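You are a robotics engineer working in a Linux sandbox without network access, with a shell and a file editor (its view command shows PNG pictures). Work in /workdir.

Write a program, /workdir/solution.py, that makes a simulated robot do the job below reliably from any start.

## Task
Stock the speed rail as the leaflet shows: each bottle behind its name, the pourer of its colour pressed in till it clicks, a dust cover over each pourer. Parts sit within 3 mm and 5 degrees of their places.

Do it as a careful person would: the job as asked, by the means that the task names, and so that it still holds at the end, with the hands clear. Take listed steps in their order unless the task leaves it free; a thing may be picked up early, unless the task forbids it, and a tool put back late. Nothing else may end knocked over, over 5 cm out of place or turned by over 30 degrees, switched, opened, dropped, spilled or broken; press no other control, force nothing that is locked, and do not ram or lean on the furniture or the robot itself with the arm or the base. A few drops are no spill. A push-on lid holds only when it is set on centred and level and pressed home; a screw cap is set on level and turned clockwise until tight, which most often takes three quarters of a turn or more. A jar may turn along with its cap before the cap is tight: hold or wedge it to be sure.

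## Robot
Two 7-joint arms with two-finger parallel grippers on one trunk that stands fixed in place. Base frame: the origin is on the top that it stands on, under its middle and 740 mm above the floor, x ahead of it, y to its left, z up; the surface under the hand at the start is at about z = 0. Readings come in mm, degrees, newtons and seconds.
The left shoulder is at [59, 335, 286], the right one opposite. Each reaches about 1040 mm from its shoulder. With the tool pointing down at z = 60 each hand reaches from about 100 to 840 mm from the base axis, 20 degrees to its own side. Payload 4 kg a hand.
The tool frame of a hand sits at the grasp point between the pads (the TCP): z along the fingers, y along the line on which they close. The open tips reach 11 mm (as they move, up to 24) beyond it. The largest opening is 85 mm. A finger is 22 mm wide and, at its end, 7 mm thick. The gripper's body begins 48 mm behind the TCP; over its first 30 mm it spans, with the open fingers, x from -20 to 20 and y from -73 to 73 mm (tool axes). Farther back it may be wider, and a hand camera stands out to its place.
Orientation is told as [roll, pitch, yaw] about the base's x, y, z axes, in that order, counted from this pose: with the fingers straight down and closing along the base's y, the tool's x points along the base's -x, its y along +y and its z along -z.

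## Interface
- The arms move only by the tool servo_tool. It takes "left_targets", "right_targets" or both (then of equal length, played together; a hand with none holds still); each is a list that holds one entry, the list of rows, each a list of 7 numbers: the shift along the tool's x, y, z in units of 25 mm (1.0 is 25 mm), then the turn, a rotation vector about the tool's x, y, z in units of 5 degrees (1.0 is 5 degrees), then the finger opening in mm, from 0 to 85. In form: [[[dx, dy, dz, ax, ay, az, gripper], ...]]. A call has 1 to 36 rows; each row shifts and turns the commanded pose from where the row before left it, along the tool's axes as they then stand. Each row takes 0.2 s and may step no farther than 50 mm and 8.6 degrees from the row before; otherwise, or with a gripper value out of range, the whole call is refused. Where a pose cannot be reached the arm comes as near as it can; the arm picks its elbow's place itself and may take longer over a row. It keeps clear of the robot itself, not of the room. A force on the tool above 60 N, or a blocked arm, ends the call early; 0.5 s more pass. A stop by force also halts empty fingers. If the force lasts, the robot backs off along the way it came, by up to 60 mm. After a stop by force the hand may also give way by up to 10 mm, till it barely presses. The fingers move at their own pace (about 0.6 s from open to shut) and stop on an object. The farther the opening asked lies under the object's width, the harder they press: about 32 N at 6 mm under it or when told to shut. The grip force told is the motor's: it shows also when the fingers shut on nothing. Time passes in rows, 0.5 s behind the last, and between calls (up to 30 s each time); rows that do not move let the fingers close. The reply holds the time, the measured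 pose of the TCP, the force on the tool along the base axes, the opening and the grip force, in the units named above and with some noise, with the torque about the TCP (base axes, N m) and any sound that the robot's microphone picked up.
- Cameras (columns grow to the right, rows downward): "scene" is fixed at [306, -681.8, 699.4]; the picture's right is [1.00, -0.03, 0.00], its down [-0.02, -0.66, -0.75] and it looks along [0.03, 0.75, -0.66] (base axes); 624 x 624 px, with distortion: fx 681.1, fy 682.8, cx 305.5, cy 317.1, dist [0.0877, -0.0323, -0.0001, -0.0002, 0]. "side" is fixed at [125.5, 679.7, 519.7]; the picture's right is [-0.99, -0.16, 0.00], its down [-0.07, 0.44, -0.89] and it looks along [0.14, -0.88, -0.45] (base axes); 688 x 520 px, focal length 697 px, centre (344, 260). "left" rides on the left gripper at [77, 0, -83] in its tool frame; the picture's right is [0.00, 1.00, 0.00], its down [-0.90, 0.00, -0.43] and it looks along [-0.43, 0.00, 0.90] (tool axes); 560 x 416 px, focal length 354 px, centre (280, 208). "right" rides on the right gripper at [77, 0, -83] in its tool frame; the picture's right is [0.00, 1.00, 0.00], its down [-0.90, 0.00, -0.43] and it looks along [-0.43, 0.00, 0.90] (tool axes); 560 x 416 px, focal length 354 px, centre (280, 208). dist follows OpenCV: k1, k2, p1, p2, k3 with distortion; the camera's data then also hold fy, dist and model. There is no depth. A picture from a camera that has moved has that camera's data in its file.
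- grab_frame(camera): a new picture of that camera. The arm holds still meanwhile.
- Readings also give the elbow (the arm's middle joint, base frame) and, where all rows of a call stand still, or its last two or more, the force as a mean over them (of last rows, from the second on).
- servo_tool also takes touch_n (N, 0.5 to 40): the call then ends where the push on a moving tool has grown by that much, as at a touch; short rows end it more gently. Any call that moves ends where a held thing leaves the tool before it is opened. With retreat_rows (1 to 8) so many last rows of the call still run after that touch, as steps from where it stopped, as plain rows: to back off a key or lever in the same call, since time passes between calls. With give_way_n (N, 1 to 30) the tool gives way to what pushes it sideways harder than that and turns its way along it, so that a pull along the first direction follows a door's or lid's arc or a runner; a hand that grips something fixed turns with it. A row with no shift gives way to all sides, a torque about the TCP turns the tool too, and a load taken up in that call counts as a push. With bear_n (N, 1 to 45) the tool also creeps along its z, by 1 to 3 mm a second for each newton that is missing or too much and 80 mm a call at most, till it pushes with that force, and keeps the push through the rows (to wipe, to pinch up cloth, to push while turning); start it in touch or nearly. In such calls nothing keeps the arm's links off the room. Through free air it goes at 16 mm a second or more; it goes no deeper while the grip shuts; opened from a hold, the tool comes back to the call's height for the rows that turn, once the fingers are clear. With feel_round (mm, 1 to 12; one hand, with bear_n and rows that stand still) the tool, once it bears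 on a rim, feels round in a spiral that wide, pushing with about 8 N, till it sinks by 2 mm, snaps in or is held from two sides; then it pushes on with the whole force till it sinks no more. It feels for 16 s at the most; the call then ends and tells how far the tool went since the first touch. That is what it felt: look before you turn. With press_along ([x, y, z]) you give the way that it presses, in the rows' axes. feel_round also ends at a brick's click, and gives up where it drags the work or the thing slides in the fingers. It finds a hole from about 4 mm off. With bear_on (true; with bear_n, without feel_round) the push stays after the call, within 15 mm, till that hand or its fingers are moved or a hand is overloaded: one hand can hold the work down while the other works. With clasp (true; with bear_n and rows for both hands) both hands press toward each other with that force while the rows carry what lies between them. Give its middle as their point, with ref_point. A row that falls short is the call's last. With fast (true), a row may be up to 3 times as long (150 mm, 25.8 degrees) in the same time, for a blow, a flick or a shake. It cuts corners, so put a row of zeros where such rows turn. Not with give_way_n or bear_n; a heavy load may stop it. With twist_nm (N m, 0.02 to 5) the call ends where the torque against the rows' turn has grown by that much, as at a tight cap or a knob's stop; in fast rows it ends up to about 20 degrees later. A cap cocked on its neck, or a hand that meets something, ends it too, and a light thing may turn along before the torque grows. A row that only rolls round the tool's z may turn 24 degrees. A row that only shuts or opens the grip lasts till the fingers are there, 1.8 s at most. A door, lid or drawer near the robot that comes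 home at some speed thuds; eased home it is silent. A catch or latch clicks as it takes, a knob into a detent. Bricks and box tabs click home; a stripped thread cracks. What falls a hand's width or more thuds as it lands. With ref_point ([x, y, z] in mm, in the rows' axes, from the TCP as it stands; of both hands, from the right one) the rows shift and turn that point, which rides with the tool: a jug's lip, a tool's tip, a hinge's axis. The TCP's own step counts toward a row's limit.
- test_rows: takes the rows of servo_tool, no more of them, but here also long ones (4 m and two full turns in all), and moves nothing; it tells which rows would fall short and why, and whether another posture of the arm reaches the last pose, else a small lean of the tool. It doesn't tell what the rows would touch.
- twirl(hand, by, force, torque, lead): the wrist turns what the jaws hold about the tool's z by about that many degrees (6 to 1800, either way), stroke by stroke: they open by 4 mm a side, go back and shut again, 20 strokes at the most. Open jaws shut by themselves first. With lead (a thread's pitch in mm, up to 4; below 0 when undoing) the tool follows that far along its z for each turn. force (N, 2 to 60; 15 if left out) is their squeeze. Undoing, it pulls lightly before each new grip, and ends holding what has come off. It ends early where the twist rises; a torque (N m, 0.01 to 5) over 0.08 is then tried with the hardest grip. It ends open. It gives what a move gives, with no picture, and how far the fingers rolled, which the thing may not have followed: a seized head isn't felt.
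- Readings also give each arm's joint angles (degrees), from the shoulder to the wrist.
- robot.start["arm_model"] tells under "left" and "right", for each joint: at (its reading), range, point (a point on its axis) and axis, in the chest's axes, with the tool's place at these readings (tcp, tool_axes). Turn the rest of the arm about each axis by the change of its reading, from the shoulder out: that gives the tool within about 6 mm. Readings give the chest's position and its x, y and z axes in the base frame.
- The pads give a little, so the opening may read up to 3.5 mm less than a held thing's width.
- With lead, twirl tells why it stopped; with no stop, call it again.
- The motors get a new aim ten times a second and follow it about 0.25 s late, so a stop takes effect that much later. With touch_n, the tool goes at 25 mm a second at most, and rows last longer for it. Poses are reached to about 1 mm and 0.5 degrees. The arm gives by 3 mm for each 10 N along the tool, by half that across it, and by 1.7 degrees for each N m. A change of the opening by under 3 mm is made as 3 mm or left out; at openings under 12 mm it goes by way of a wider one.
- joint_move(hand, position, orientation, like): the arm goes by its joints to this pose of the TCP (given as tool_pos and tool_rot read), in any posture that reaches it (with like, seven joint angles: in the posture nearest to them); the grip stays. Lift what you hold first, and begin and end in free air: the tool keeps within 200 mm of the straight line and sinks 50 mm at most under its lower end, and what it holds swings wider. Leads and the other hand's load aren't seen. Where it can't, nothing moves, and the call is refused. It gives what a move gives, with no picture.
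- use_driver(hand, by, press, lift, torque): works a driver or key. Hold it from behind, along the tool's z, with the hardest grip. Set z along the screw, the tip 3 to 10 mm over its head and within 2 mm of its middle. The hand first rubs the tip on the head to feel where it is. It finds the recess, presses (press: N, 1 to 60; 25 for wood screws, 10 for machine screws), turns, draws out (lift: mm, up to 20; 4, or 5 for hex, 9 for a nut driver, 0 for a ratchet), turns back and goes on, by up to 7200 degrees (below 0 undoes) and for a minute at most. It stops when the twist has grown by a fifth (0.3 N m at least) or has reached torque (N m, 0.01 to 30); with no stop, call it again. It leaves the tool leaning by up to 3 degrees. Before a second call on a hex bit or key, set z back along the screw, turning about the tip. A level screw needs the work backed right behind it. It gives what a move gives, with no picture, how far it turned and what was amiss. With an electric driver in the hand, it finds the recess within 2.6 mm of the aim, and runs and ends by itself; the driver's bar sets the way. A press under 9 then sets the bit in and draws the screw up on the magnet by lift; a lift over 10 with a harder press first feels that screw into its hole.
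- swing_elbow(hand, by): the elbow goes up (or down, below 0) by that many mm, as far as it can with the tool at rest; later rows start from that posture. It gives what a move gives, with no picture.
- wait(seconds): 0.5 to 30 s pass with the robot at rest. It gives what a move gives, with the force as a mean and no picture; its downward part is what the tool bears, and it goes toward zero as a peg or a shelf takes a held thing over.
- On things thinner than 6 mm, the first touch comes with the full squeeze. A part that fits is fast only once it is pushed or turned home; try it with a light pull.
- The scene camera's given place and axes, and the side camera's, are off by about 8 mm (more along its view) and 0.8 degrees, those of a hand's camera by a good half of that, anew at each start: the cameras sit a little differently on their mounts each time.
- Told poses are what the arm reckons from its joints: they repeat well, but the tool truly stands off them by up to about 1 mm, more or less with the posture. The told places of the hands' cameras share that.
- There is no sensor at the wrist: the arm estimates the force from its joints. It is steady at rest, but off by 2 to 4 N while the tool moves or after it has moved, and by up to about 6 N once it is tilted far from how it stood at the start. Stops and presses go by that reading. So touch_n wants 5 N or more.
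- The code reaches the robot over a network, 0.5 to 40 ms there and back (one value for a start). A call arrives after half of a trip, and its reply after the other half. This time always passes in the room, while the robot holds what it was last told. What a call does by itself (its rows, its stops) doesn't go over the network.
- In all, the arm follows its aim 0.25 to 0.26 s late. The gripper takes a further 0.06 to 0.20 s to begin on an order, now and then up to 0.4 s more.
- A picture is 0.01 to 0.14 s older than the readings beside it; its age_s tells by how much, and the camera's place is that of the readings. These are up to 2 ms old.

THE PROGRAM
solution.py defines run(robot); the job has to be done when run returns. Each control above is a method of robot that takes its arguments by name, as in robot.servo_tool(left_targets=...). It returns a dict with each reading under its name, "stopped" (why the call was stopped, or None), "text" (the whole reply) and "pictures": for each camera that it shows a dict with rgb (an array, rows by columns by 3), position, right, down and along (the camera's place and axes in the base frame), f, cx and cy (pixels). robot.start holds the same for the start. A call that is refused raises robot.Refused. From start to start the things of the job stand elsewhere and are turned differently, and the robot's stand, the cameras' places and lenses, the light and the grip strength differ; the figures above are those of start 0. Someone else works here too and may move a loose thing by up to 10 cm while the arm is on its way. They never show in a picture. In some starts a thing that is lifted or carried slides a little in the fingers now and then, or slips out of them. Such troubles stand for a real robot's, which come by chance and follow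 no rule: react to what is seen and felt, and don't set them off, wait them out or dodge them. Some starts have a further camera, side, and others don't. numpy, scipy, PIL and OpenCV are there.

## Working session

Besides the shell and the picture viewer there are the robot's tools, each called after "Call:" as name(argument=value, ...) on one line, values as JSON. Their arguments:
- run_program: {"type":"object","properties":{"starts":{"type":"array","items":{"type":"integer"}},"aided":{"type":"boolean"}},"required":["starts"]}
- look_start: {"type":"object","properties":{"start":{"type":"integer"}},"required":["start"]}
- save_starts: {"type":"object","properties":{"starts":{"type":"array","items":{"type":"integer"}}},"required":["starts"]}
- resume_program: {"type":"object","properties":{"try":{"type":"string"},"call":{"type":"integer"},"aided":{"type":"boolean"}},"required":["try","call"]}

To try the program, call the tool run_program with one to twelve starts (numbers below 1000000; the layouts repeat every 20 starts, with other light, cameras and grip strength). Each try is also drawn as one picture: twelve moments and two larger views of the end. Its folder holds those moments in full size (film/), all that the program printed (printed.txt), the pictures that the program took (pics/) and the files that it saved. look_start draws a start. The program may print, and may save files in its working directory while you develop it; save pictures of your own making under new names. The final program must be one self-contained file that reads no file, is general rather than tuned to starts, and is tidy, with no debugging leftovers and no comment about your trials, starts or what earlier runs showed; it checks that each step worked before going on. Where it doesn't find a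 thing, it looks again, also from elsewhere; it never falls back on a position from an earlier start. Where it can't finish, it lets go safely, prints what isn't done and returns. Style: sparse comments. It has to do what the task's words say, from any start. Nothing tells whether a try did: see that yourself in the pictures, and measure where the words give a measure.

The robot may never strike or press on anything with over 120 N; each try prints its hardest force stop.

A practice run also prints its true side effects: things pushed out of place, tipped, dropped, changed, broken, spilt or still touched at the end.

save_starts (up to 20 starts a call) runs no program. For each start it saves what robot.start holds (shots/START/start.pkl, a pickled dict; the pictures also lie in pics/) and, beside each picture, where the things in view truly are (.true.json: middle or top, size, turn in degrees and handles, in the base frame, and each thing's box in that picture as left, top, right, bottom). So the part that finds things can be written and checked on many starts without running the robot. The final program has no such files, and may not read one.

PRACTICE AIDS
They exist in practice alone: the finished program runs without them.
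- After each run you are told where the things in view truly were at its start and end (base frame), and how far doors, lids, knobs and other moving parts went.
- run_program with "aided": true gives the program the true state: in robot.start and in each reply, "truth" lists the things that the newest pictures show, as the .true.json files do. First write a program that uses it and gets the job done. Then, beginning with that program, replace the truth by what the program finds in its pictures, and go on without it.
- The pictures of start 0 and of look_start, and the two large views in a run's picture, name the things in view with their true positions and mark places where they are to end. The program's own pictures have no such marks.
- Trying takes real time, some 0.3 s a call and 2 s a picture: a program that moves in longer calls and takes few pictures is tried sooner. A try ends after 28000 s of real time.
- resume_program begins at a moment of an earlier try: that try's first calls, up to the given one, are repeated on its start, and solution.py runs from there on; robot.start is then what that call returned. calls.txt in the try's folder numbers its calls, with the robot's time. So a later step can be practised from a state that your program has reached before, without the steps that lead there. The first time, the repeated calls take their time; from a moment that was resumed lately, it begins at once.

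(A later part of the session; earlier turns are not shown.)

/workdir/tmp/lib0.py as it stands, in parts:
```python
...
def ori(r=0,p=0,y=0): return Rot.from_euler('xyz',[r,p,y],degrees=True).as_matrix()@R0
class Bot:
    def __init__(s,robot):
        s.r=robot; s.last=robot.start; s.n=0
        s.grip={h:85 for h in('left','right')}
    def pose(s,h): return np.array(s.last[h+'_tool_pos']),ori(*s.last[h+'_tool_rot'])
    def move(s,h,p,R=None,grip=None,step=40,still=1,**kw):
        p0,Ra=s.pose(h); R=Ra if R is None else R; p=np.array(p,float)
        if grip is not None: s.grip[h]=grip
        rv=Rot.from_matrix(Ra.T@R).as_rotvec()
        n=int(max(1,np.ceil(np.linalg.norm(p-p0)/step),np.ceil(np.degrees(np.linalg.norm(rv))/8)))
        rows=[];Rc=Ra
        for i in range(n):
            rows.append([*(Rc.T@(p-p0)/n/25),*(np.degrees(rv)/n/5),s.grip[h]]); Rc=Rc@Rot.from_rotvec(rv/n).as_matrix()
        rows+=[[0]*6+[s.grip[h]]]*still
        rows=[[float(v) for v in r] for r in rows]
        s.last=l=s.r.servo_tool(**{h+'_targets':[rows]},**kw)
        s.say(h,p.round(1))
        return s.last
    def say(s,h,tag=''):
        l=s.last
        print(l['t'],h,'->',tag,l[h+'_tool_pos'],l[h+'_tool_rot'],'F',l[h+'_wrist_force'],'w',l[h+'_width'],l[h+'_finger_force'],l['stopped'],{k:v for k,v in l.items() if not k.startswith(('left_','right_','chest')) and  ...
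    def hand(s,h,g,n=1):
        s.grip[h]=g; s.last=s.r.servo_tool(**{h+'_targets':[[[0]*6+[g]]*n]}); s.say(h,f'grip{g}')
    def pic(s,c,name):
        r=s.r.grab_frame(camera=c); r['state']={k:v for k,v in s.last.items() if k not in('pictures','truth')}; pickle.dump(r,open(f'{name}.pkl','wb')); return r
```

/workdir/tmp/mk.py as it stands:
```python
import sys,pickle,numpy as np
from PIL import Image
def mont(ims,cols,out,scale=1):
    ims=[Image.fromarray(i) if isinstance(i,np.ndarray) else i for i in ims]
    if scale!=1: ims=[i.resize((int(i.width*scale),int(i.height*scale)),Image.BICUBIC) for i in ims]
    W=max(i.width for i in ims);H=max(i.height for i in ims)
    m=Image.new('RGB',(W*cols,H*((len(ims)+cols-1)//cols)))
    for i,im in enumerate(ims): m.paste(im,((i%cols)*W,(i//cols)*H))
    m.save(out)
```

Call:
run_program(starts=[0], aided=true)

```text
start 0: the program ran to its end; ended at 40 s after 42 calls; force stops 0; side effects: sr gin pourer is still touched; picture: runs/003_start0/film.png
truly, at the start (base frame, mm): green house bottle middle [403.0, -329.0, 75.0], turned -120.0 degrees; dust cover middle [453.0, 99.0, 32.0], turned -67.0 degrees; yellow house bottle middle [291.0, 208.0, 75.0], turned -131.0 degrees; dust cover middle [445.0, -39.0, 32.0], turned -82.0 degrees; orange house bottle middle [309.0, -335.0, 75.0], turned 83.0 degrees; dust cover middle [450.0, -109.0, 32.0], turned -112.0 degrees; purple house bottle middle [374.0, 238.0, 75.0], turned -179.0 degrees; dust cover middle [480.0, -205.0, 32.0], turned -108.0 degrees; green pourer middle [226.0, -46.0, 49.0], turned -53.0 degrees; yellow pourer middle [233.0, 86.0, 49.0], turned 12.0 degrees; orange pourer middle [222.0, -112.0, 49.0], turned 77.0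 degrees; purple pourer middle [229.0, 20.0, 49.0], turned 142.0 degrees; purple straw middle [415.0, 325.0, 88.0], turned -90.0 degrees; purple straw middle [370.0, 325.0, 88.0], turned -90.0 degrees; purple straw middle [325.0, 325.0, 88.0], turned -90.0 degrees; straw block middle [370.0, 325.0, 24.0], turned 0.0 degrees
truly, at the end (base frame, mm): green house bottle middle [403.0, -329.0, 75.0], turned -120.0 degrees; dust cover middle [453.0, 99.0, 32.0], turned -67.0 degrees; yellow house bottle middle [291.0, 208.0, 75.0], turned -131.0 degrees; dust cover middle [445.0, -39.0, 32.0], turned -82.0 degrees; orange house bottle middle [309.0, -335.0, 75.0], turned 83.0 degrees; dust cover middle [450.0, -109.0, 32.0], turned -112.0 degrees; purple house bottle middle [374.0, 238.0, 75.0], turned -179.0 degrees; dust cover middle [480.0, -205.0, 32.0], turned -108.0 degrees; green pourer middle [329.0, -46.0, 192.0], turned -53.0 degrees; yellow pourer middle [233.0, 86.0, 49.0], turned 12.0 degrees; orange pourer middle [222.0, -112.0, 49.0], turned 77.0 degrees; purple pourer middle [229.0, 20.0, 49.0], turned 142.0 degrees; pourer block middle [227.0, -13.0, 15.0], turned -93.0 degrees; leaflet middle [628.0, -77.0, 133.0], turned -91.0 degrees; purple straw middle [325.0, 325.0, 88.0], turned -90.0 degrees; purple straw middle [370.0, 325.0, 88.0], turned -90.0 degrees
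 w 85.1 0.0 None {"left joints allow a turn about the tool's z of": [100.0, -360.0]}
22.7 left -> grip85 [340.3, -19.6, 159.7] [-0.2, -0.1, -0.1] F [2.1, 0.2, 0.8] w 85.1 0.0 None {"left joints allow a turn about the tool's z of": [100.0, -360.0]}
23.6 left -> [340.5 -20.  160. ] [340.2, -20.8, 160.8] [0.3, -0.1, 0.5] F [1.2, 0.2, -0.3] w 85.1 0.0 None {"left joints allow a turn about the tool's z of": [100.0, -360.0]}
24.5 left -> [341. -20. 160.] [340.9, -18.8, 159.8] [-0.2, 0.3, -0.5] F [1.1, 0.0, -0.6] w 85.1 0.1 None {"left joints allow a turn about the tool's z of": [100.0, -360.0]}
25.4 left -> [341.  -20.  160.5] [341.1, -20.6, 160.0] [0.3, 0.2, 0.6] F [-0.3, -0.4, -0.3] w 85.1 0.1 None {"left joints allow a turn about the tool's z of": [100.0, -360.0]}
26.7 left -> [226. -46. 160.] [225.8, -45.8, 159.9] [-0.2, -0.3, 0.1] F [-1.3, -0.8, 1.3] w 45.1 0.0 None {"left joints allow a turn about the tool's z of": [130.0, -330.0]}
27.8 left -> [226. -46. 100.] [226.1, -46.4, 100.2] [-0.1, -0.1, 0.1] F [1.5, 0.3, -0.4] w 45.1 0.1 None {"left joints allow a turn about the tool's z of": [120.0, -330.0]}
29.1 left -> [226. -46.  56.] [225.8, -45.7, 55.9] [-0.2, -0.2, 0.1] F [-0.3, 0.1, 1.0] w 45.1 0.1 None {"left joints allow a turn about the tool's z of": [120.0, -340.0]}
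30.5 left -> grip15 [226.8, -46.2, 57.0] [-0.2, -0.2, 0.1] F [0.4, -0.2, 3.5] w 27.5 32.1 None {"left joints allow a turn about the tool's z of": [120.0, -340.0]}
32.2 left -> [226. -46. 100.] [225.7, -45.9, 98.4] [-0.2, -0.2, 0.1] F [-0.1, 1.0, -1.0] w 27.5 32.0 None {"left joints allow a turn about the tool's z of": [120.0, -330.0]}
33.7 left -> [330. -46. 200.] [329.6, -46.2, 200.5] [-0.2, -0.1, 0.1] F [-0.3, -0.3, 0.3] w 27.5 31.9 None {"left joints allow a turn about the tool's z of": [110.0, -360.0]}
36.6 right -> [ 330. -300.  330.] [334.4, -311.2, 330.4] [-0.2, -0.3, 81.8] F [-0.5, -0.3, 1.5] w 85.1 0.0 None {'right hand out of reach, approached as far as the arm can': 'row 12 (row 12: joint 6, 7 at its end (1 is at the shoulder); short by 10.0 mm and 6.0 degrees)', "right joints allow a turn about the tool's z of": [360.0, 0.0]}
38.9 right -> [ 330. -170.  250.] [329.7, -170.6, 249.7] [0.9, -59.7, 89.1] F [0.7, 0.1, -0.7] w 85.1 0.0 None {"right joints allow a turn about the tool's z of": [360.0, -10.0]}
40.0 right -> [ 330. -110.  245.] [329.5, -110.4, 244.9] [-0.1, -62.1, 90.3] F [0.8, 0.0, -1.2] w 85.1 0.1 None {"right joints allow a turn about the tool's z of": [360.0, -10.0]}
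```

```bash
cd /workdir; cut -c1-150 runs/003_start0/printed.txt | head -14; cd tmp; python3 -c "
from mk import *
L=lambda n:list(pickle.load(open(f'../runs/003_start0/{n}.pkl','rb'))['pictures'].values())[0]['rgb']
mont([L(n) for n in 'p1 p2 p3 p5 s0 s1'.split()],3,'o.png',1)
"
```

```text
1.9 right -> [ 400. -450.  345.] [399.6, -450.1, 344.8] [0.1, -0.1, -0.1] F [0.7, 0.5, 0.8] w 85.1 0.1 None {"right joints allow a turn about the tool
3.8 left -> [340. -20. 330.] [339.8, -19.7, 330.1] [0.1, 0.0, 0.0] F [0.2, -0.5, 1.1] w 85.1 0.1 None {"left joints allow a turn about the tool's z of
5.7 left -> [380.  60. 260.] [380.3, 61.0, 259.6] [0.1, 0.2, 45.3] F [-0.6, 0.4, -0.9] w 85.1 0.0 None {"left joints allow a turn about the tool's z o
7.6 left -> [350.   0. 240.] [349.7, -0.4, 239.6] [-0.3, 0.1, 89.6] F [2.1, -0.5, 0.9] w 85.1 0.1 None {"left joints allow a turn about the tool's z o
9.6 left -> [350.   0. 300.] [350.2, -0.6, 300.6] [0.1, 0.1, 135.0] F [-0.2, -1.9, -0.5] w 85.1 0.1 None {"left joints allow a turn about the tool's z
11.5 left -> [330. -30. 280.] [330.2, -29.8, 279.9] [-0.3, -0.2, -179.8] F [0.0, 1.2, 0.2] w 85.1 0.0 None {"left joints allow a turn about the tool's
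12.8 left -> [330.  20. 200.] [330.5, 20.7, 199.8] [0.0, 0.2, -179.9] F [0.0, -1.3, 1.0] w 85.1 0.0 None {"left joints allow a turn about the tool's z
15.9 left -> [340. -20. 200.] [339.8, -20.2, 199.4] [0.1, 0.0, 89.9] F [-0.4, 0.4, 0.6] w 85.1 0.1 None {"left joints allow a turn about the tool's z 
19.1 left -> [340. -20. 160.] [339.2, -20.6, 159.9] [-0.2, 0.0, -0.1] F [0.9, 0.3, 0.3] w 85.1 0.1 None {"left joints allow a turn about the tool's z 
20.0 left -> [340. -20. 160.] [340.8, -19.7, 161.0] [0.3, -0.1, 0.0] F [1.2, 0.4, 0.2] w 85.1 0.1 None {"left joints allow a turn about the tool's z o
20.9 left -> [340. -20. 160.] [339.2, -20.4, 159.5] [-0.2, -0.1, -0.1] F [2.0, 0.7, 1.0] w 85.1 0.0 None {"left joints allow a turn about the tool's z
21.8 left -> [340. -20. 160.] [340.3, -19.5, 159.5] [-0.2, -0.1, 0.0] F [2.1, 0.2, 0.8] w 85.1 0.0 None {"left joints allow a turn about the tool's z 
22.7 left -> grip85 [340.3, -19.6, 159.7] [-0.2, -0.1, -0.1] F [2.1, 0.2, 0.8] w 85.1 0.0 None {"left joints allow a turn about the tool's z of": [100
23.6 left -> [340.5 -20.  160. ] [340.2, -20.8, 160.8] [0.3, -0.1, 0.5] F [1.2, 0.2, -0.3] w 85.1 0.0 None {"left joints allow a turn about the tool's
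```

View /workdir/tmp/o.png

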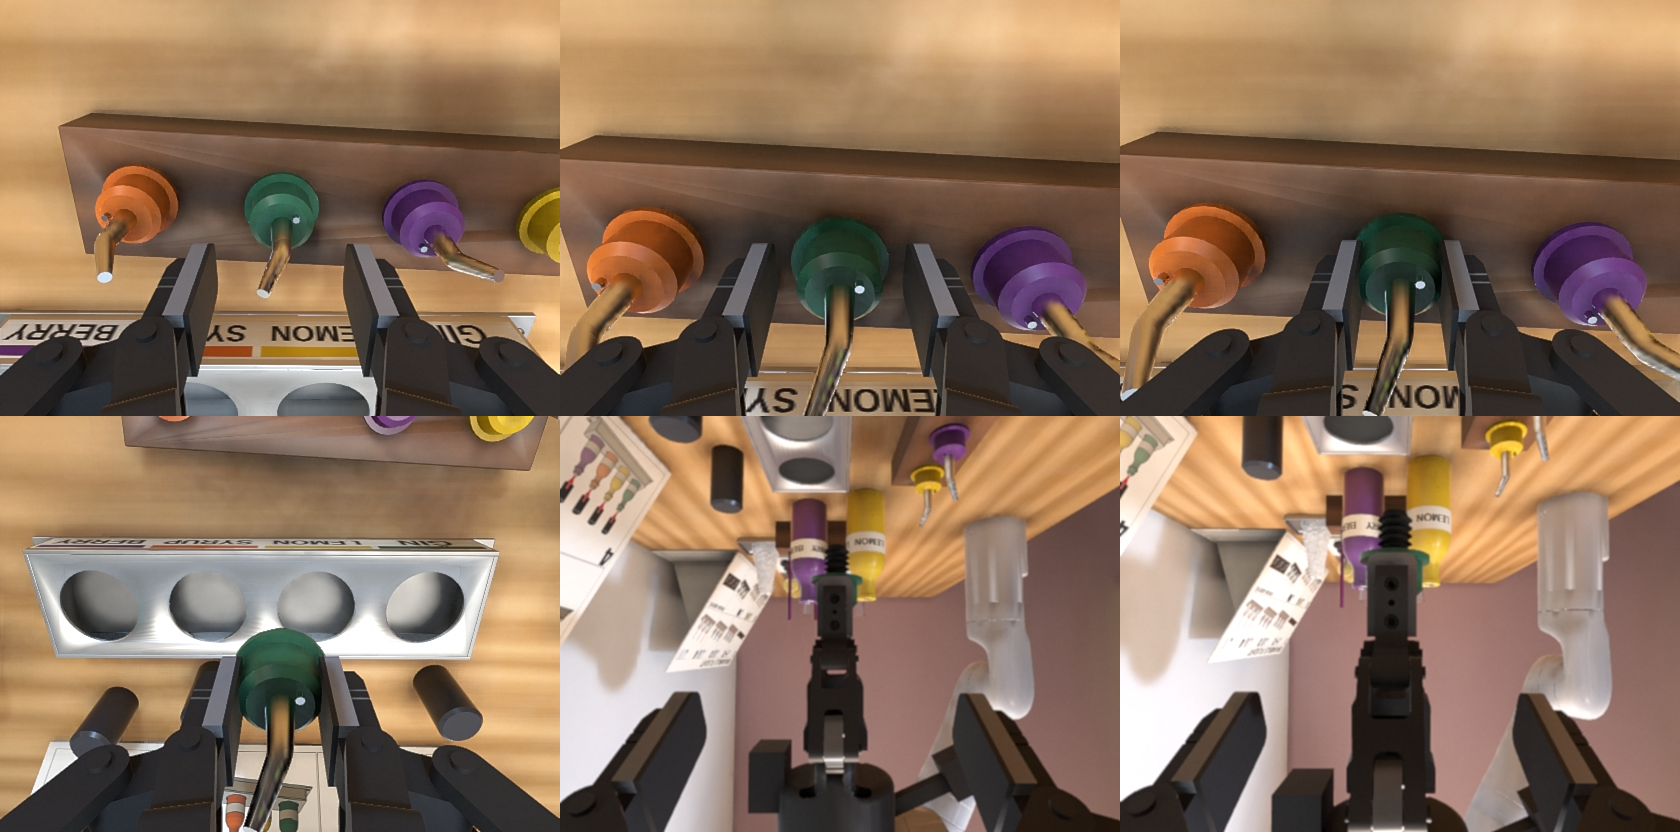

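```bash
cd /workdir/tmp; cat > ba0.py <<'E'
import pickle,numpy as np,cv2,itertools
from scipy.optimize import least_squares
from scipy.spatial.transform import Rotation as Rot
from mk import *
def load(run,n):
    r=pickle.load(open(f'../runs/{run}/{n}.pkl','rb')); return list(r['pictures'].values())[0]
def cam(p,c):
    R=np.array([p['right'],p['down'],p['along']]).T
    return np.array(p['position'])+R@c[:3], R@Rot.from_rotvec(c[3:6]/1000).as_matrix()
def rays(p,c,uv):
    o,R=cam(p,c); d=np.c_[(uv-[p['cx'],p['cy']])/p['f'],np.ones(len(uv))]@R.T
    return o,d/np.linalg.norm(d,axis=1)[:,None]
def proj(p,c,X):
    o,R=cam(p,c); q=(X-o)@R
    return q[...,:2]/q[...,2:]*p['f']+[p['cx'],p['cy']]
def ortho(p,c,z,x0,x1,y0,y1,s):
    X,Y=np.meshgrid(np.arange(x1,x0,-s),np.arange(y1,y0,-s),indexing='ij')
    uv=proj(p,c,np.stack([X,Y,np.full_like(X,z)],-1)).astype(np.float32)
    return cv2.remap(p['rgb'],uv[...,0],uv[...,1],cv2.INTER_CUBIC)
if __name__=='__main__':
    P=[load('003_start0',f'c{i}') for i in range(8)]+[load('002_start0',f'a{i}') for i in range(10)]
    sift=cv2.SIFT_create(2000,enable_precise_upscale=True,contrastThreshold=0.02)
    F=[sift.detectAndCompute(cv2.cvtColor(p['rgb'],cv2.COLOR_RGB2GRAY),None) for p in P]
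    M=[]
    for i,j in itertools.combinations(range(len(P)),2):
        m=[a for a,b in cv2.BFMatcher().knnMatch(F[i][1],F[j][1],k=2) if a.distance<.7*b.distance]
        if len(m)<5: continue
        a=np.array([F[i][0][k.queryIdx].pt for k in m]);b=np.array([F[j][0][k.trainIdx].pt for k in m])
        k=np.linalg.norm(a-b,axis=1)>6
        if k.sum(): M.append((i,j,a[k],b[k]))
    def res(c):
        out=[]
        for i,j,a,b in M:
            o1,d1=rays(P[i],c,a);o2,d2=rays(P[j],c,b)
            t=(o2-o1)/np.linalg.norm(o2-o1)
            n1=np.cross(t,d1);n2=np.cross(t,d2)
            out.append((n1*d2).sum(1)/np.sqrt((n1**2).sum(1)+(n2**2).sum(1))*354)
        return np.concatenate(out)
    c=np.zeros(6)
    for s in (3,1,.5):
        r=least_squares(res,c,loss='cauchy',f_scale=s);c=r.x;e=res(c);print(c.round(2),len(e),np.median(abs(e)),(abs(e)<1).mean())
    np.save('c0.npy',c)
    mont([ortho(P[k],c,z,160,520,-220,140,.6) for k,z in((0,45),(3,45),(5,45))],3,'o.png')
E
python3 ba0.py
```

```text
[-0.44  1.95  2.79 -7.95  1.48 -1.01] 6806 2.2496110775155076 0.47516896855715546
[-0.67  2.54  2.56 -7.12  2.08 -1.11] 6806 2.260597063798784 0.47458125183661476
[-0.67  2.6   2.55 -7.05  2.15 -1.17] 6806 2.2596992658503687 0.47458125183661476
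```

View /workdir/tmp/o.png

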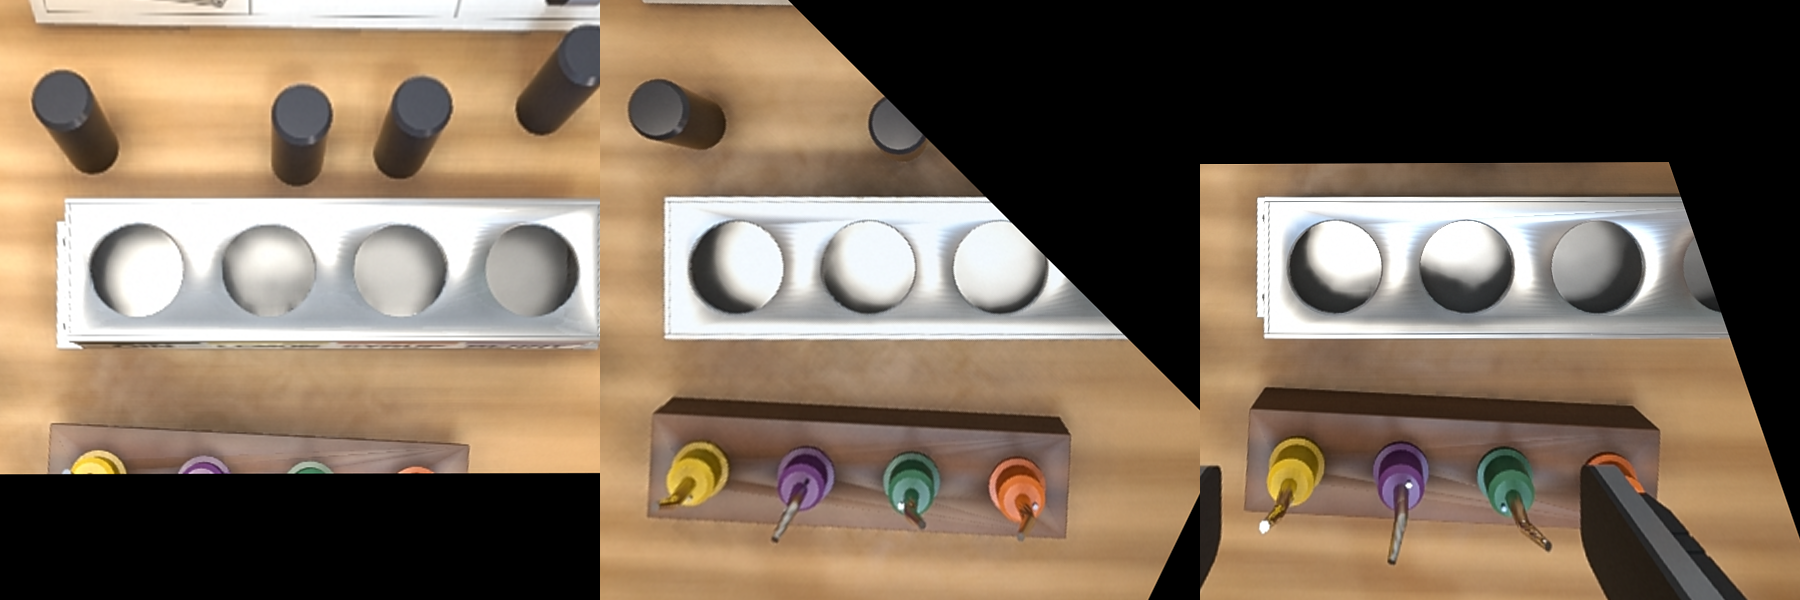

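```bash
cd /workdir; python3 - <<'E'
s=open('tmp/lib0.py').read()
s=s.replace("s.grip={h:85 for h in('left','right')}","s.grip={h:85 for h in('left','right')}; s.cmd={h:s.pose(h) for h in s.grip}")
s=s.replace("p0,Ra=s.pose(h); R=","p0,Ra=s.cmd[h]; R=")
s=s.replace("        s.say(h,p.round(1))\n","        s.say(h,p.round(1)); s.cmd[h]=(p,R) if not l['stopped'] and np.linalg.norm(s.pose(h)[0]-p)<2 else s.pose(h)\n")
s=s.replace("k not in('t','text','stopped','truth','pictures')","k not in('t','text','stopped','truth','pictures','left joints allow a turn about the tool\\'s z of','right joints allow a turn about the tool\\'s z of')")
s+='''
    def tr(s,*names):
        print('   ',[(t['name'],t['centre'],t['yaw'],t['tilt'],t['foot_top_z']) for t in s.last['truth'] if any(n in t['name'] for n in names)])
'''
open('tmp/lib0.py','w').write(s)
E
cat > tmp/exp.py <<'E'
def run(robot):
    b=Bot(robot); L='left'; W=[359.2,-21.4]
    b.move('right',[400,-230,330],ori(0,-30,60))
    b.move('right',[359,-150,200],ori(0,-62,90))
    b.move(L,[291,208,230],ori(),grip=50); b.pic(L,'b0')
    b.move(L,[291,208,180]); b.pic(L,'b1')
    b.move(L,[291,208,148],step=15); b.pic(L,'b2')
    b.hand(L,10); b.pic(L,'b3')
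    b.move(L,[291,208,215],step=20); b.last=robot.wait(seconds=.5); b.say(L)
    b.move(L,[*W,215]); b.pic(L,'b4'); b.pic('right','b5'); b.tr('yellow')
    b.move(L,[*W,140],step=10,touch_n=6); b.pic(L,'b6'); b.tr('yellow')
    b.hand(L,50); b.move(L,[*W,230]); b.pic(L,'b7'); b.pic('right','b8'); b.tr('yellow')
    b.move(L,[233,86,230],grip=45); b.move(L,[233,86,55],step=25); b.hand(L,10)
    b.move(L,[233,86,230],step=25); b.move(L,[*W,215]); b.pic(L,'p0'); b.pic('right','p1'); b.tr('yellow')
    b.move(L,[*W,165],step=5,touch_n=6); b.pic(L,'p2'); b.pic('right','p3'); b.tr('yellow')
    for k in range(8):
        b.move(L,b.cmd[L][0]-[0,0,2],step=1); b.tr('yellow p')
        if abs(b.last['left_wrist_force'][2])>35: break
    print(b.last['text'])
    b.pic(L,'p4')
    b.hand(L,45); b.move(L,[*W,260]); b.pic(L,'p5'); b.pic('right','p6'); b.tr('yellow')
    b.move(L,[453,99,260],grip=55); b.move(L,[453,99,110]); b.pic(L,'c0'); b.move(L,[453,99,58],step=25); b.hand(L,33);b.pic(L,'c1');b.hand(L,20)
    b.move(L,[453,99,285],step=25); b.move(L,[*W,285]); b.pic(L,'c2'); b.pic('right','c3'); b.tr('yellow','cover')
    b.move(L,[*W,200],step=10,touch_n=6); b.pic(L,'c4'); b.tr('yellow','cover')
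    b.hand(L,55); b.move(L,[*W,290]); b.pic(L,'c5'); b.pic('right','c6'); b.tr('yellow','cover')
E
cat tmp/lib0.py tmp/exp.py > solution.py
```

```text
(no output)
```

Call:
run_program(starts=[0], aided=true)

```text
start 0: the program ran to its end; ended at 60 s after 61 calls; force stops 0; side effects: none; picture: runs/004_start0/film.png
truly, at the start (base frame, mm): green house bottle middle [403.0, -329.0, 75.0], turned -120.0 degrees; dust cover middle [453.0, 99.0, 32.0], turned -67.0 degrees; yellow house bottle middle [291.0, 208.0, 75.0], turned -131.0 degrees; dust cover middle [445.0, -39.0, 32.0], turned -82.0 degrees; orange house bottle middle [309.0, -335.0, 75.0], turned 83.0 degrees; dust cover middle [450.0, -109.0, 32.0], turned -112.0 degrees; purple house bottle middle [374.0, 238.0, 75.0], turned -179.0 degrees; dust cover middle [480.0, -205.0, 32.0], turned -108.0 degrees; green pourer middle [226.0, -46.0, 49.0], turned -53.0 degrees; yellow pourer middle [233.0, 86.0, 49.0], turned 12.0 degrees; orange pourer middle [222.0, -112.0, 49.0], turned 77.0 degrees; purple pourer middle [229.0, 20.0, 49.0], turned 142.0 degrees; purple straw middle [415.0, 325.0, 88.0], turned -90.0 degrees; purple straw middle [370.0, 325.0, 88.0], turned -90.0 degrees; purple straw middle [325.0, 325.0, 88.0], turned -90.0 degrees; straw block middle [370.0, 325.0, 24.0], turned 0.0 degrees
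truly, at the end (base frame, mm): green house bottle middle [403.0, -329.0, 75.0], turned -120.0 degrees; dust cover middle [359.0, -20.0, 189.0], turned -68.0 degrees; yellow house bottle middle [359.0, -20.0, 79.0], turned -132.0 degrees; dust cover middle [445.0, -39.0, 32.0], turned -82.0 degrees; orange house bottle middle [309.0, -335.0, 75.0], turned 83.0 degrees; dust cover middle [450.0, -109.0, 32.0], turned -112.0 degrees; purple house bottle middle [374.0, 238.0, 75.0], turned -179.0 degrees; dust cover middle [480.0, -205.0, 32.0], turned -108.0 degrees; green pourer middle [226.0, -46.0, 49.0], turned -53.0 degrees; yellow pourer middle [359.0, -20.0, 173.0], turned 12.0 degrees; orange pourer middle [222.0, -112.0, 49.0], turned 77.0 degrees; purple pourer middle [229.0, 20.0, 49.0], turned 142.0 degrees; pourer block middle [227.0, -13.0, 15.0], turned -93.0 degrees; leaflet middle [628.0, -77.0, 133.0], turned -91.0 degrees; purple straw middle [370.0, 325.0, 88.0], turned -90.0 degrees; purple straw middle [325.0, 325.0, 88.0], turned -90.0 degrees
e right upper arm leant on something, up to 9 N': '', 'stops so far': 1}
52.3 left -> [453.  99. 285.] [453.2, 99.5, 285.1] [0.0, -0.2, -0.1] F [0.2, 0.5, -0.8] w 35.2 30.8 None {'the right upper arm leant on something, up to 12 N': '', 'stops so far': 1}
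53.8 left -> [359.2 -21.4 285. ] [359.0, -21.7, 284.6] [0.0, -0.1, -0.1] F [0.6, -1.5, -0.6] w 35.2 30.8 None {'the right upper arm leant on something, up to 13 N': '', 'stops so far': 1}
    [('dust cover', [360.0, -22.0, 259.0], -67.0, 0, [227.0, 291.0]), ('yellow house bottle', [359.0, -20.0, 79.0], -132.0, 0, [4.0, 154.0]), ('dust cover', [445.0, -39.0, 32.0], -82.0, 0, [0.0, 64.0]), ('dust cover', [450.0, -109.0, 32.0], -112.0, 0, [0.0, 64.0]), ('dust cover', [480.0, -205.0, 32.0], -108.0, 0, [0.0, 64.0]), ('yellow pourer', [359.0, -20.0, 173.0], 12.0, 0, [132.0, 214.0])]
57.5 left -> [359.2 -21.4 200. ] [359.6, -21.1, 214.8] [0.0, -0.2, -0.1] F [-0.4, -0.1, 0.5] w 35.2 30.8 stopped in row 9 (left hand): the force on the tool changed by as much as was asked; the commanded pose now lies on the row's line, as far along as the tool got {'the right upper arm leant on something, up to 8 N': '', 'stops so far': 1, 'stopped in row 9 (left hand)': "the force on the tool changed by as much as was asked; the commanded pose now lies on the row's line, as far along as the tool got"}
    [('dust cover', [360.0, -21.0, 189.0], -67.0, 0, [157.0, 221.0]), ('yellow house bottle', [359.0, -20.0, 79.0], -132.0, 0, [4.0, 154.0]), ('dust cover', [445.0, -39.0, 32.0], -82.0, 0, [0.0, 64.0]), ('dust cover', [450.0, -109.0, 32.0], -112.0, 0, [0.0, 64.0]), ('dust cover', [480.0, -205.0, 32.0], -108.0, 0, [0.0, 64.0]), ('yellow pourer', [359.0, -21.0, 173.0], 12.0, 0, [132.0, 214.0])]
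58.5 left -> grip55 [359.6, -21.1, 214.8] [0.0, -0.2, -0.1] F [-0.1, -0.7, 0.1] w 55.0 0.1 None {'the right upper arm leant on something, up to 9 N': '', 'stops so far': 1}
59.6 left -> [359.2 -21.4 290. ] [359.1, -21.4, 290.4] [0.0, -0.2, -0.1] F [-0.4, 0.6, 0.5] w 55.0 0.1 None {'the right upper arm leant on something, up to 12 N': '', 'stops so far': 1}
    [('dust cover', [359.0, -20.0, 189.0], -68.0, 0, [157.0, 221.0]), ('yellow house bottle', [359.0, -20.0, 79.0], -132.0, 0, [4.0, 154.0]), ('dust cover', [445.0, -39.0, 32.0], -82.0, 0, [0.0, 64.0]), ('dust cover', [450.0, -109.0, 32.0], -112.0, 0, [0.0, 64.0]), ('dust cover', [480.0, -205.0, 32.0], -108.0, 0, [0.0, 64.0]), ('yellow pourer', [359.0, -20.0, 173.0], 12.0, 0, [132.0, 214.0])]
```

```bash
cd /workdir; cut -c1-330 runs/004_start0/printed.txt | grep -v '^left_\|^right_\|^chest'; cd tmp; python3 -c "
from mk import *
L=lambda n:list(pickle.load(open(f'../runs/004_start0/{n}.pkl','rb'))['pictures'].values())[0]['rgb']
mont([L(n) for n in 'b1 b4 b5 p0 p1 p6 c2 c3 c6'.split()],3,'o.png',1)
"
```

```text
2.6 right -> [ 400. -230.  330.] [400.0, -229.8, 330.0] [0.0, -30.2, 60.0] F [0.7, 0.1, 0.1] w 85.1 0.0 None {}
4.8 right -> [ 359. -150.  200.] [361.6, -156.4, 209.4] [-0.4, -60.1, 88.7] F [1.6, 0.9, -1.5] w 85.1 0.1 stopped in row 7 (right hand): the arm was blocked; the commanded pose is now the measured one {'right hand out of reach, approached as far as the arm can': 'row 6 (row 6: joint 2, 3, 7 at its end (1 is at the shoulder); sho
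6.3 left -> [291. 208. 230.] [290.9, 208.0, 229.8] [0.0, -0.1, 0.1] F [0.8, -0.5, 0.1] w 50.6 0.1 None {'the right upper arm leant on something, up to 12 N': '', 'stops so far': 1}
7.5 left -> [291. 208. 180.] [290.8, 207.1, 180.1] [0.0, 0.0, 0.0] F [1.9, -1.1, 1.7] w 50.6 0.1 None {'stops so far': 1}
8.8 left -> [291. 208. 148.] [291.3, 207.7, 147.4] [0.0, 0.0, 0.0] F [1.2, 1.5, 0.9] w 50.6 0.1 None {'stops so far': 1}
9.9 left -> grip10 [291.3, 207.8, 147.4] [-0.1, 0.0, 0.0] F [1.4, 2.0, 1.0] w 27.2 31.6 None {'stops so far': 1}
11.4 left -> [291. 208. 215.] [291.2, 207.6, 215.4] [0.0, 0.0, 0.0] F [-0.7, 1.0, -4.1] w 27.2 31.4 None {'stops so far': 1}
12.4 left ->  [291.1, 207.5, 215.2] [0.0, 0.0, 0.0] F [-0.6, 0.9, -4.1] w 27.2 31.3 None {'stops so far': 1}
14.3 left -> [359.2 -21.4 215. ] [359.5, -21.8, 214.6] [0.0, 0.0, 0.0] F [0.2, 0.7, -4.1] w 27.2 31.6 None {'stops so far': 1}
    [('yellow house bottle', [359.0, -22.0, 142.0], -132.0, 0, [67.0, 217.0]), ('yellow pourer', [233.0, 86.0, 49.0], 12.0, 0, [8.0, 90.0])]
17.9 left -> [359.2 -21.4 140. ] [359.7, -21.4, 151.4] [0.0, 0.0, 0.0] F [1.1, 1.0, -2.4] w 27.2 31.8 stopped in row 8 (left hand): the force on the tool changed by as much as was asked; the commanded pose now lies on the row's line, as far along as the tool got {'stops so far': 1, 'stopped in row 8 (left hand)': "the force on t
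    [('yellow house bottle', [359.0, -21.0, 79.0], -132.0, 0, [4.0, 154.0]), ('yellow pourer', [233.0, 86.0, 49.0], 12.0, 0, [8.0, 90.0])]
18.8 left -> grip50 [359.8, -21.4, 151.4] [0.0, 0.0, 0.0] F [1.8, 0.5, -0.2] w 49.9 0.2 None {'stops so far': 1}
19.9 left -> [359.2 -21.4 230. ] [358.5, -21.7, 230.3] [0.0, 0.0, 0.0] F [0.3, 0.2, 0.0] w 49.9 0.0 None {'stops so far': 1}
    [('yellow house bottle', [359.0, -21.0, 79.0], -132.0, 0, [4.0, 154.0]), ('yellow pourer', [233.0, 86.0, 49.0], 12.0, 0, [8.0, 90.0])]
21.6 left -> [233.  86. 230.] [233.0, 86.5, 229.9] [0.0, -0.1, 0.0] F [0.0, -0.3, 0.7] w 45.1 0.0 None {'stops so far': 1}
23.8 left -> [233.  86.  55.] [232.5, 86.0, 55.2] [0.0, 0.1, -0.1] F [0.4, -0.4, 1.3] w 45.1 0.1 None {'stops so far': 1}
24.9 left -> grip10 [232.8, 85.5, 56.9] [-0.1, -0.1, -0.1] F [0.6, 0.0, 6.0] w 27.5 31.9 None {'stops so far': 1}
27.0 left -> [233.  86. 230.] [232.7, 86.0, 230.3] [0.0, 0.0, 0.0] F [-0.5, -0.4, 0.0] w 27.5 32.2 None {'stops so far': 1}
28.7 left -> [359.2 -21.4 215. ] [359.7, -21.8, 214.5] [0.0, 0.0, -0.1] F [-0.3, 0.4, 1.1] w 27.5 31.8 None {'stops so far': 1}
    [('yellow house bottle', [359.0, -21.0, 79.0], -132.0, 0, [4.0, 154.0]), ('yellow pourer', [360.0, -22.0, 206.0], 12.0, 0, [166.0, 247.0])]
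30.9 left -> [359.2 -21.4 165. ] [358.9, -21.3, 182.4] [0.0, 0.0, -0.1] F [-0.4, 0.5, 0.7] w 27.5 31.8 stopped in row 9 (left hand): the force on the tool changed by as much as was asked; the commanded pose now lies on the row's line, as far along as the tool got {'stops so far': 1, 'stopped in row 9 (left hand)': "the force on 
    [('yellow house bottle', [359.0, -21.0, 79.0], -132.0, 0, [4.0, 154.0]), ('yellow pourer', [359.0, -21.0, 174.0], 12.0, 0, [133.0, 215.0])]
32.1 left -> [358.9 -21.3 180.4] [358.9, -21.4, 182.3] [0.0, 0.0, -0.1] F [-1.0, 1.2, 4.3] w 27.5 31.7 None {'stops so far': 1}
    [('yellow pourer', [359.0, -22.0, 174.0], 12.0, 0, [133.0, 215.0])]
33.2 left -> [358.9 -21.3 178.4] [359.1, -21.7, 182.3] [0.0, -0.1, -0.1] F [-1.5, 1.9, 8.4] w 27.5 31.3 None {'stops so far': 1}
    [('yellow pourer', [359.0, -22.0, 174.0], 12.0, 0, [133.0, 215.0])]
34.3 left -> [359.1 -21.7 180.3] [359.3, -22.0, 182.1] [0.1, -0.1, -0.1] F [-2.0, 2.9, 12.4] w 27.5 32.2 None {'stops so far': 1}
    [('yellow pourer', [359.0, -22.0, 174.0], 12.0, 0, [133.0, 215.0])]
35.4 left -> [359.1 -21.7 178.3] [359.5, -22.1, 182.0] [0.1, -0.1, -0.1] F [-2.5, 3.7, 16.3] w 27.5 31.8 None {'stops so far': 1}
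    [('yellow pourer', [359.0, -22.0, 174.0], 12.0, 0, [133.0, 215.0])]
36.5 left -> [359.5 -22.1 180. ] [359.6, -21.8, 181.1] [0.1, -0.2, -0.1] F [-1.8, 4.4, 18.6] w 27.5 31.8 None {'heard': 'snap', 'stops so far': 1}
    [('yellow pourer', [360.0, -22.0, 173.0], 12.0, 0, [132.0, 214.0])]
37.6 left -> [359.5 -22.1 178. ] [359.5, -21.9, 181.1] [0.1, -0.3, -0.2] F [-2.1, 5.2, 22.3] w 27.5 31.9 None {'stops so far': 1}
    [('yellow pourer', [360.0, -22.0, 173.0], 12.0, 0, [132.0, 214.0])]
38.7 left -> [359.5 -21.9 179.1] [359.7, -22.0, 181.0] [0.1, -0.4, -0.2] F [-2.5, 6.0, 26.0] w 27.5 31.5 None {'stops so far': 1}
    [('yellow pourer', [360.0, -22.0, 173.0], 12.0, 0, [132.0, 214.0])]
39.8 left -> [359.5 -21.9 177.1] [359.9, -22.2, 181.0] [0.1, -0.5, -0.2] F [-3.1, 6.7, 29.9] w 27.5 32.1 None {'stops so far': 1}
    [('yellow pourer', [360.0, -22.0, 173.0], 12.0, 0, [132.0, 214.0])]
t: 39.8
left joints allow a turn about the tool's z of: [100.0, -360.0]
stops so far: 1
41.6 left -> grip45 [359.4, -21.4, 181.0] [0.2, -0.4, -0.2] F [-0.9, -0.4, 0.1] w 45.1 0.0 None {'the right upper arm leant on something, up to 10 N': '', 'stops so far': 1}
42.7 left -> [359.2 -21.4 260. ] [358.8, -20.3, 245.3] [0.0, -0.2, -0.1] F [1.0, -0.8, 0.5] w 45.1 0.0 None {'the right upper arm leant on something, up to 10 N': '', 'stops so far': 1}
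    [('yellow house bottle', [359.0, -20.0, 79.0], -132.0, 0, [4.0, 154.0]), ('yellow pourer', [359.0, -20.0, 173.0], 12.0, 0, [132.0, 214.0])]
44.2 left -> [453.  99. 260.] [453.3, 99.2, 259.2] [0.0, -0.1, -0.1] F [-0.2, -0.4, 1.0] w 55.0 0.1 None {'the right upper arm leant on something, up to 12 N': '', 'stops so far': 1}
45.7 left -> [453.  99. 110.] [453.0, 98.6, 109.2] [0.0, -0.1, -0.1] F [-0.1, -0.5, 1.2] w 55.0 0.2 None {'the right upper arm leant on something, up to 11 N': '', 'stops so far': 1}
47.0 left -> [453.  99.  58.] [452.2, 99.4, 57.5] [0.0, -0.1, -0.1] F [-0.1, -0.3, 0.7] w 55.0 0.1 None {'the right upper arm leant on something, up to 10 N': '', 'stops so far': 1}
48.3 left -> grip33 [452.2, 99.5, 57.6] [0.0, -0.2, -0.1] F [-0.1, -0.2, 0.8] w 35.2 18.0 None {'the right upper arm leant on something, up to 9 N': '', 'stops so far': 1}
49.6 left -> grip20 [452.2, 99.4, 57.6] [0.0, -0.2, -0.1] F [-0.2, -0.2, 0.7] w 35.2 30.7 None {'the right upper arm leant on something, up to 9 N': '', 'stops so far': 1}
52.3 left -> [453.  99. 285.] [453.2, 99.5, 285.1] [0.0, -0.2, -0.1] F [0.2, 0.5, -0.8] w 35.2 30.8 None {'the right upper arm leant on something, up to 12 N': '', 'stops so far': 1}
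53.8 left -> [359.2 -21.4 285. ] [359.0, -21.7, 284.6] [0.0, -0.1, -0.1] F [0.6, -1.5, -0.6] w 35.2 30.8 None {'the right upper arm leant on something, up to 13 N': '', 'stops so far': 1}
    [('dust cover', [360.0, -22.0, 259.0], -67.0, 0, [227.0, 291.0]), ('yellow house bottle', [359.0, -20.0, 79.0], -132.0, 0, [4.0, 154.0]), ('dust cover', [445.0, -39.0, 32.0], -82.0, 0, [0.0, 64.0]), ('dust cover', [450.0, -109.0, 32.0], -112.0, 0, [0.0, 64.0]), ('dust cover', [480.0, -205.0, 32.0], -108.0, 0, [0.0, 64.0]), (
57.5 left -> [359.2 -21.4 200. ] [359.6, -21.1, 214.8] [0.0, -0.2, -0.1] F [-0.4, -0.1, 0.5] w 35.2 30.8 stopped in row 9 (left hand): the force on the tool changed by as much as was asked; the commanded pose now lies on the row's line, as far along as the tool got {'the right upper arm leant on something, up to 8 N': '', 'stops
    [('dust cover', [360.0, -21.0, 189.0], -67.0, 0, [157.0, 221.0]), ('yellow house bottle', [359.0, -20.0, 79.0], -132.0, 0, [4.0, 154.0]), ('dust cover', [445.0, -39.0, 32.0], -82.0, 0, [0.0, 64.0]), ('dust cover', [450.0, -109.0, 32.0], -112.0, 0, [0.0, 64.0]), ('dust cover', [480.0, -205.0, 32.0], -108.0, 0, [0.0, 64.0]), (
58.5 left -> grip55 [359.6, -21.1, 214.8] [0.0, -0.2, -0.1] F [-0.1, -0.7, 0.1] w 55.0 0.1 None {'the right upper arm leant on something, up to 9 N': '', 'stops so far': 1}
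59.6 left -> [359.2 -21.4 290. ] [359.1, -21.4, 290.4] [0.0, -0.2, -0.1] F [-0.4, 0.6, 0.5] w 55.0 0.1 None {'the right upper arm leant on something, up to 12 N': '', 'stops so far': 1}
    [('dust cover', [359.0, -20.0, 189.0], -68.0, 0, [157.0, 221.0]), ('yellow house bottle', [359.0, -20.0, 79.0], -132.0, 0, [4.0, 154.0]), ('dust cover', [445.0, -39.0, 32.0], -82.0, 0, [0.0, 64.0]), ('dust cover', [450.0, -109.0, 32.0], -112.0, 0, [0.0, 64.0]), ('dust cover', [480.0, -205.0, 32.0], -108.0, 0, [0.0, 64.0]), (
```

View /workdir/tmp/o.png

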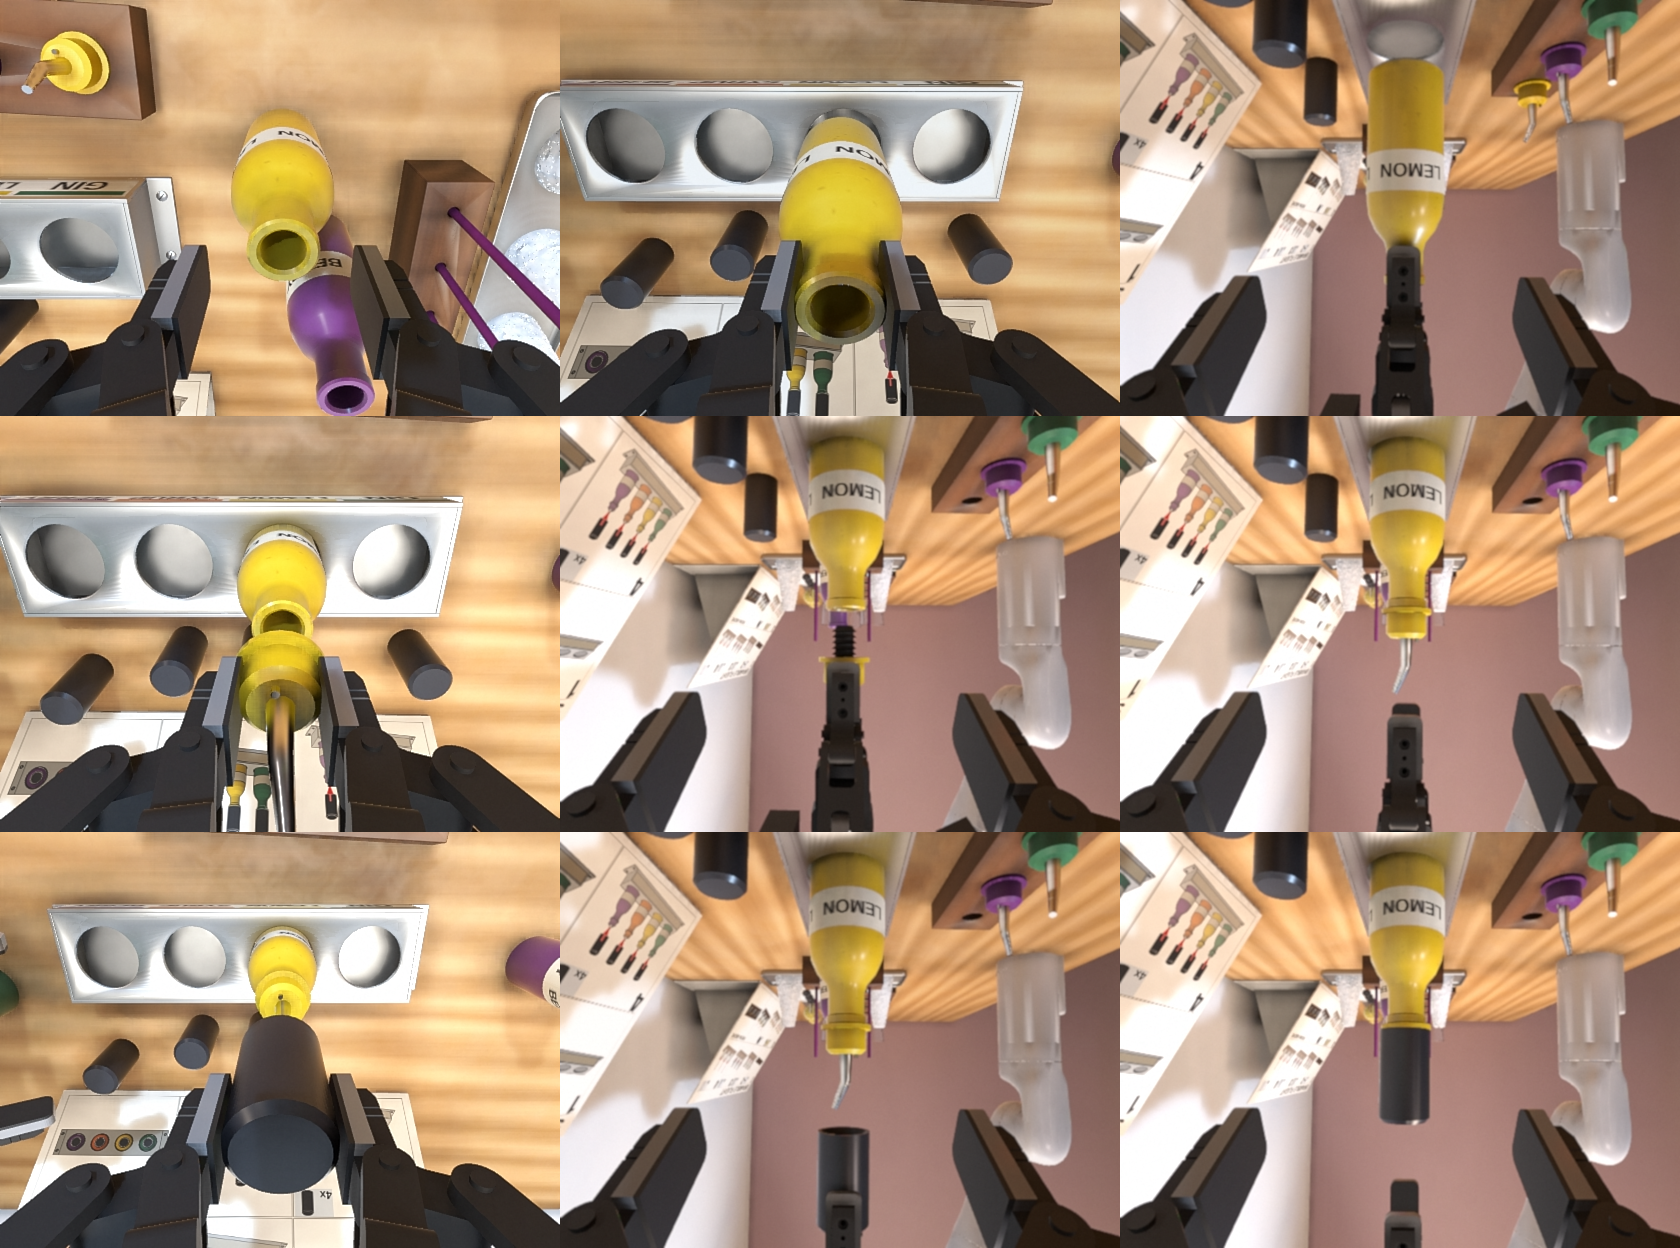

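```bash
cd /workdir/tmp; cat > side.py <<'E'
from ba0 import *
from PIL import ImageDraw
def side(p,x0,y,z0,z1,w=35,s=.2):
    Z,X=np.meshgrid(np.arange(z1,z0,-s),np.arange(x0-w,x0+w,s),indexing='ij')
    uv=proj(p,np.zeros(6),np.stack([X,np.full_like(X,y),Z],-1)).astype(np.float32)
    im=Image.fromarray(cv2.remap((255*(p['rgb']/255)**.7).astype(np.uint8),uv[...,0],uv[...,1],cv2.INTER_CUBIC)); d=ImageDraw.Draw(im)
    for z in range(int(z0/10+1)*10,int(z1),10):
        d.line([0,(z1-z)/s,10,(z1-z)/s],fill='cyan'); d.text((12,(z1-z)/s-5),str(z),fill='cyan')
        for x in range(-30,31,10): d.point([(x+w)/s,(z1-z)/s],fill='cyan');d.point([(x+w)/s+1,(z1-z)/s],fill='cyan')
    return im
R='004_start0'
mont([side(load(R,'b5'),359,-21,60,220),side(load(R,'p1'),359,-21,70,230),side(load(R,'p6'),359,-21,70,230),side(load(R,'c3'),359,-21,130,290)],4,'o.png')
E
python3 side.py
```

```text
(no output)
```

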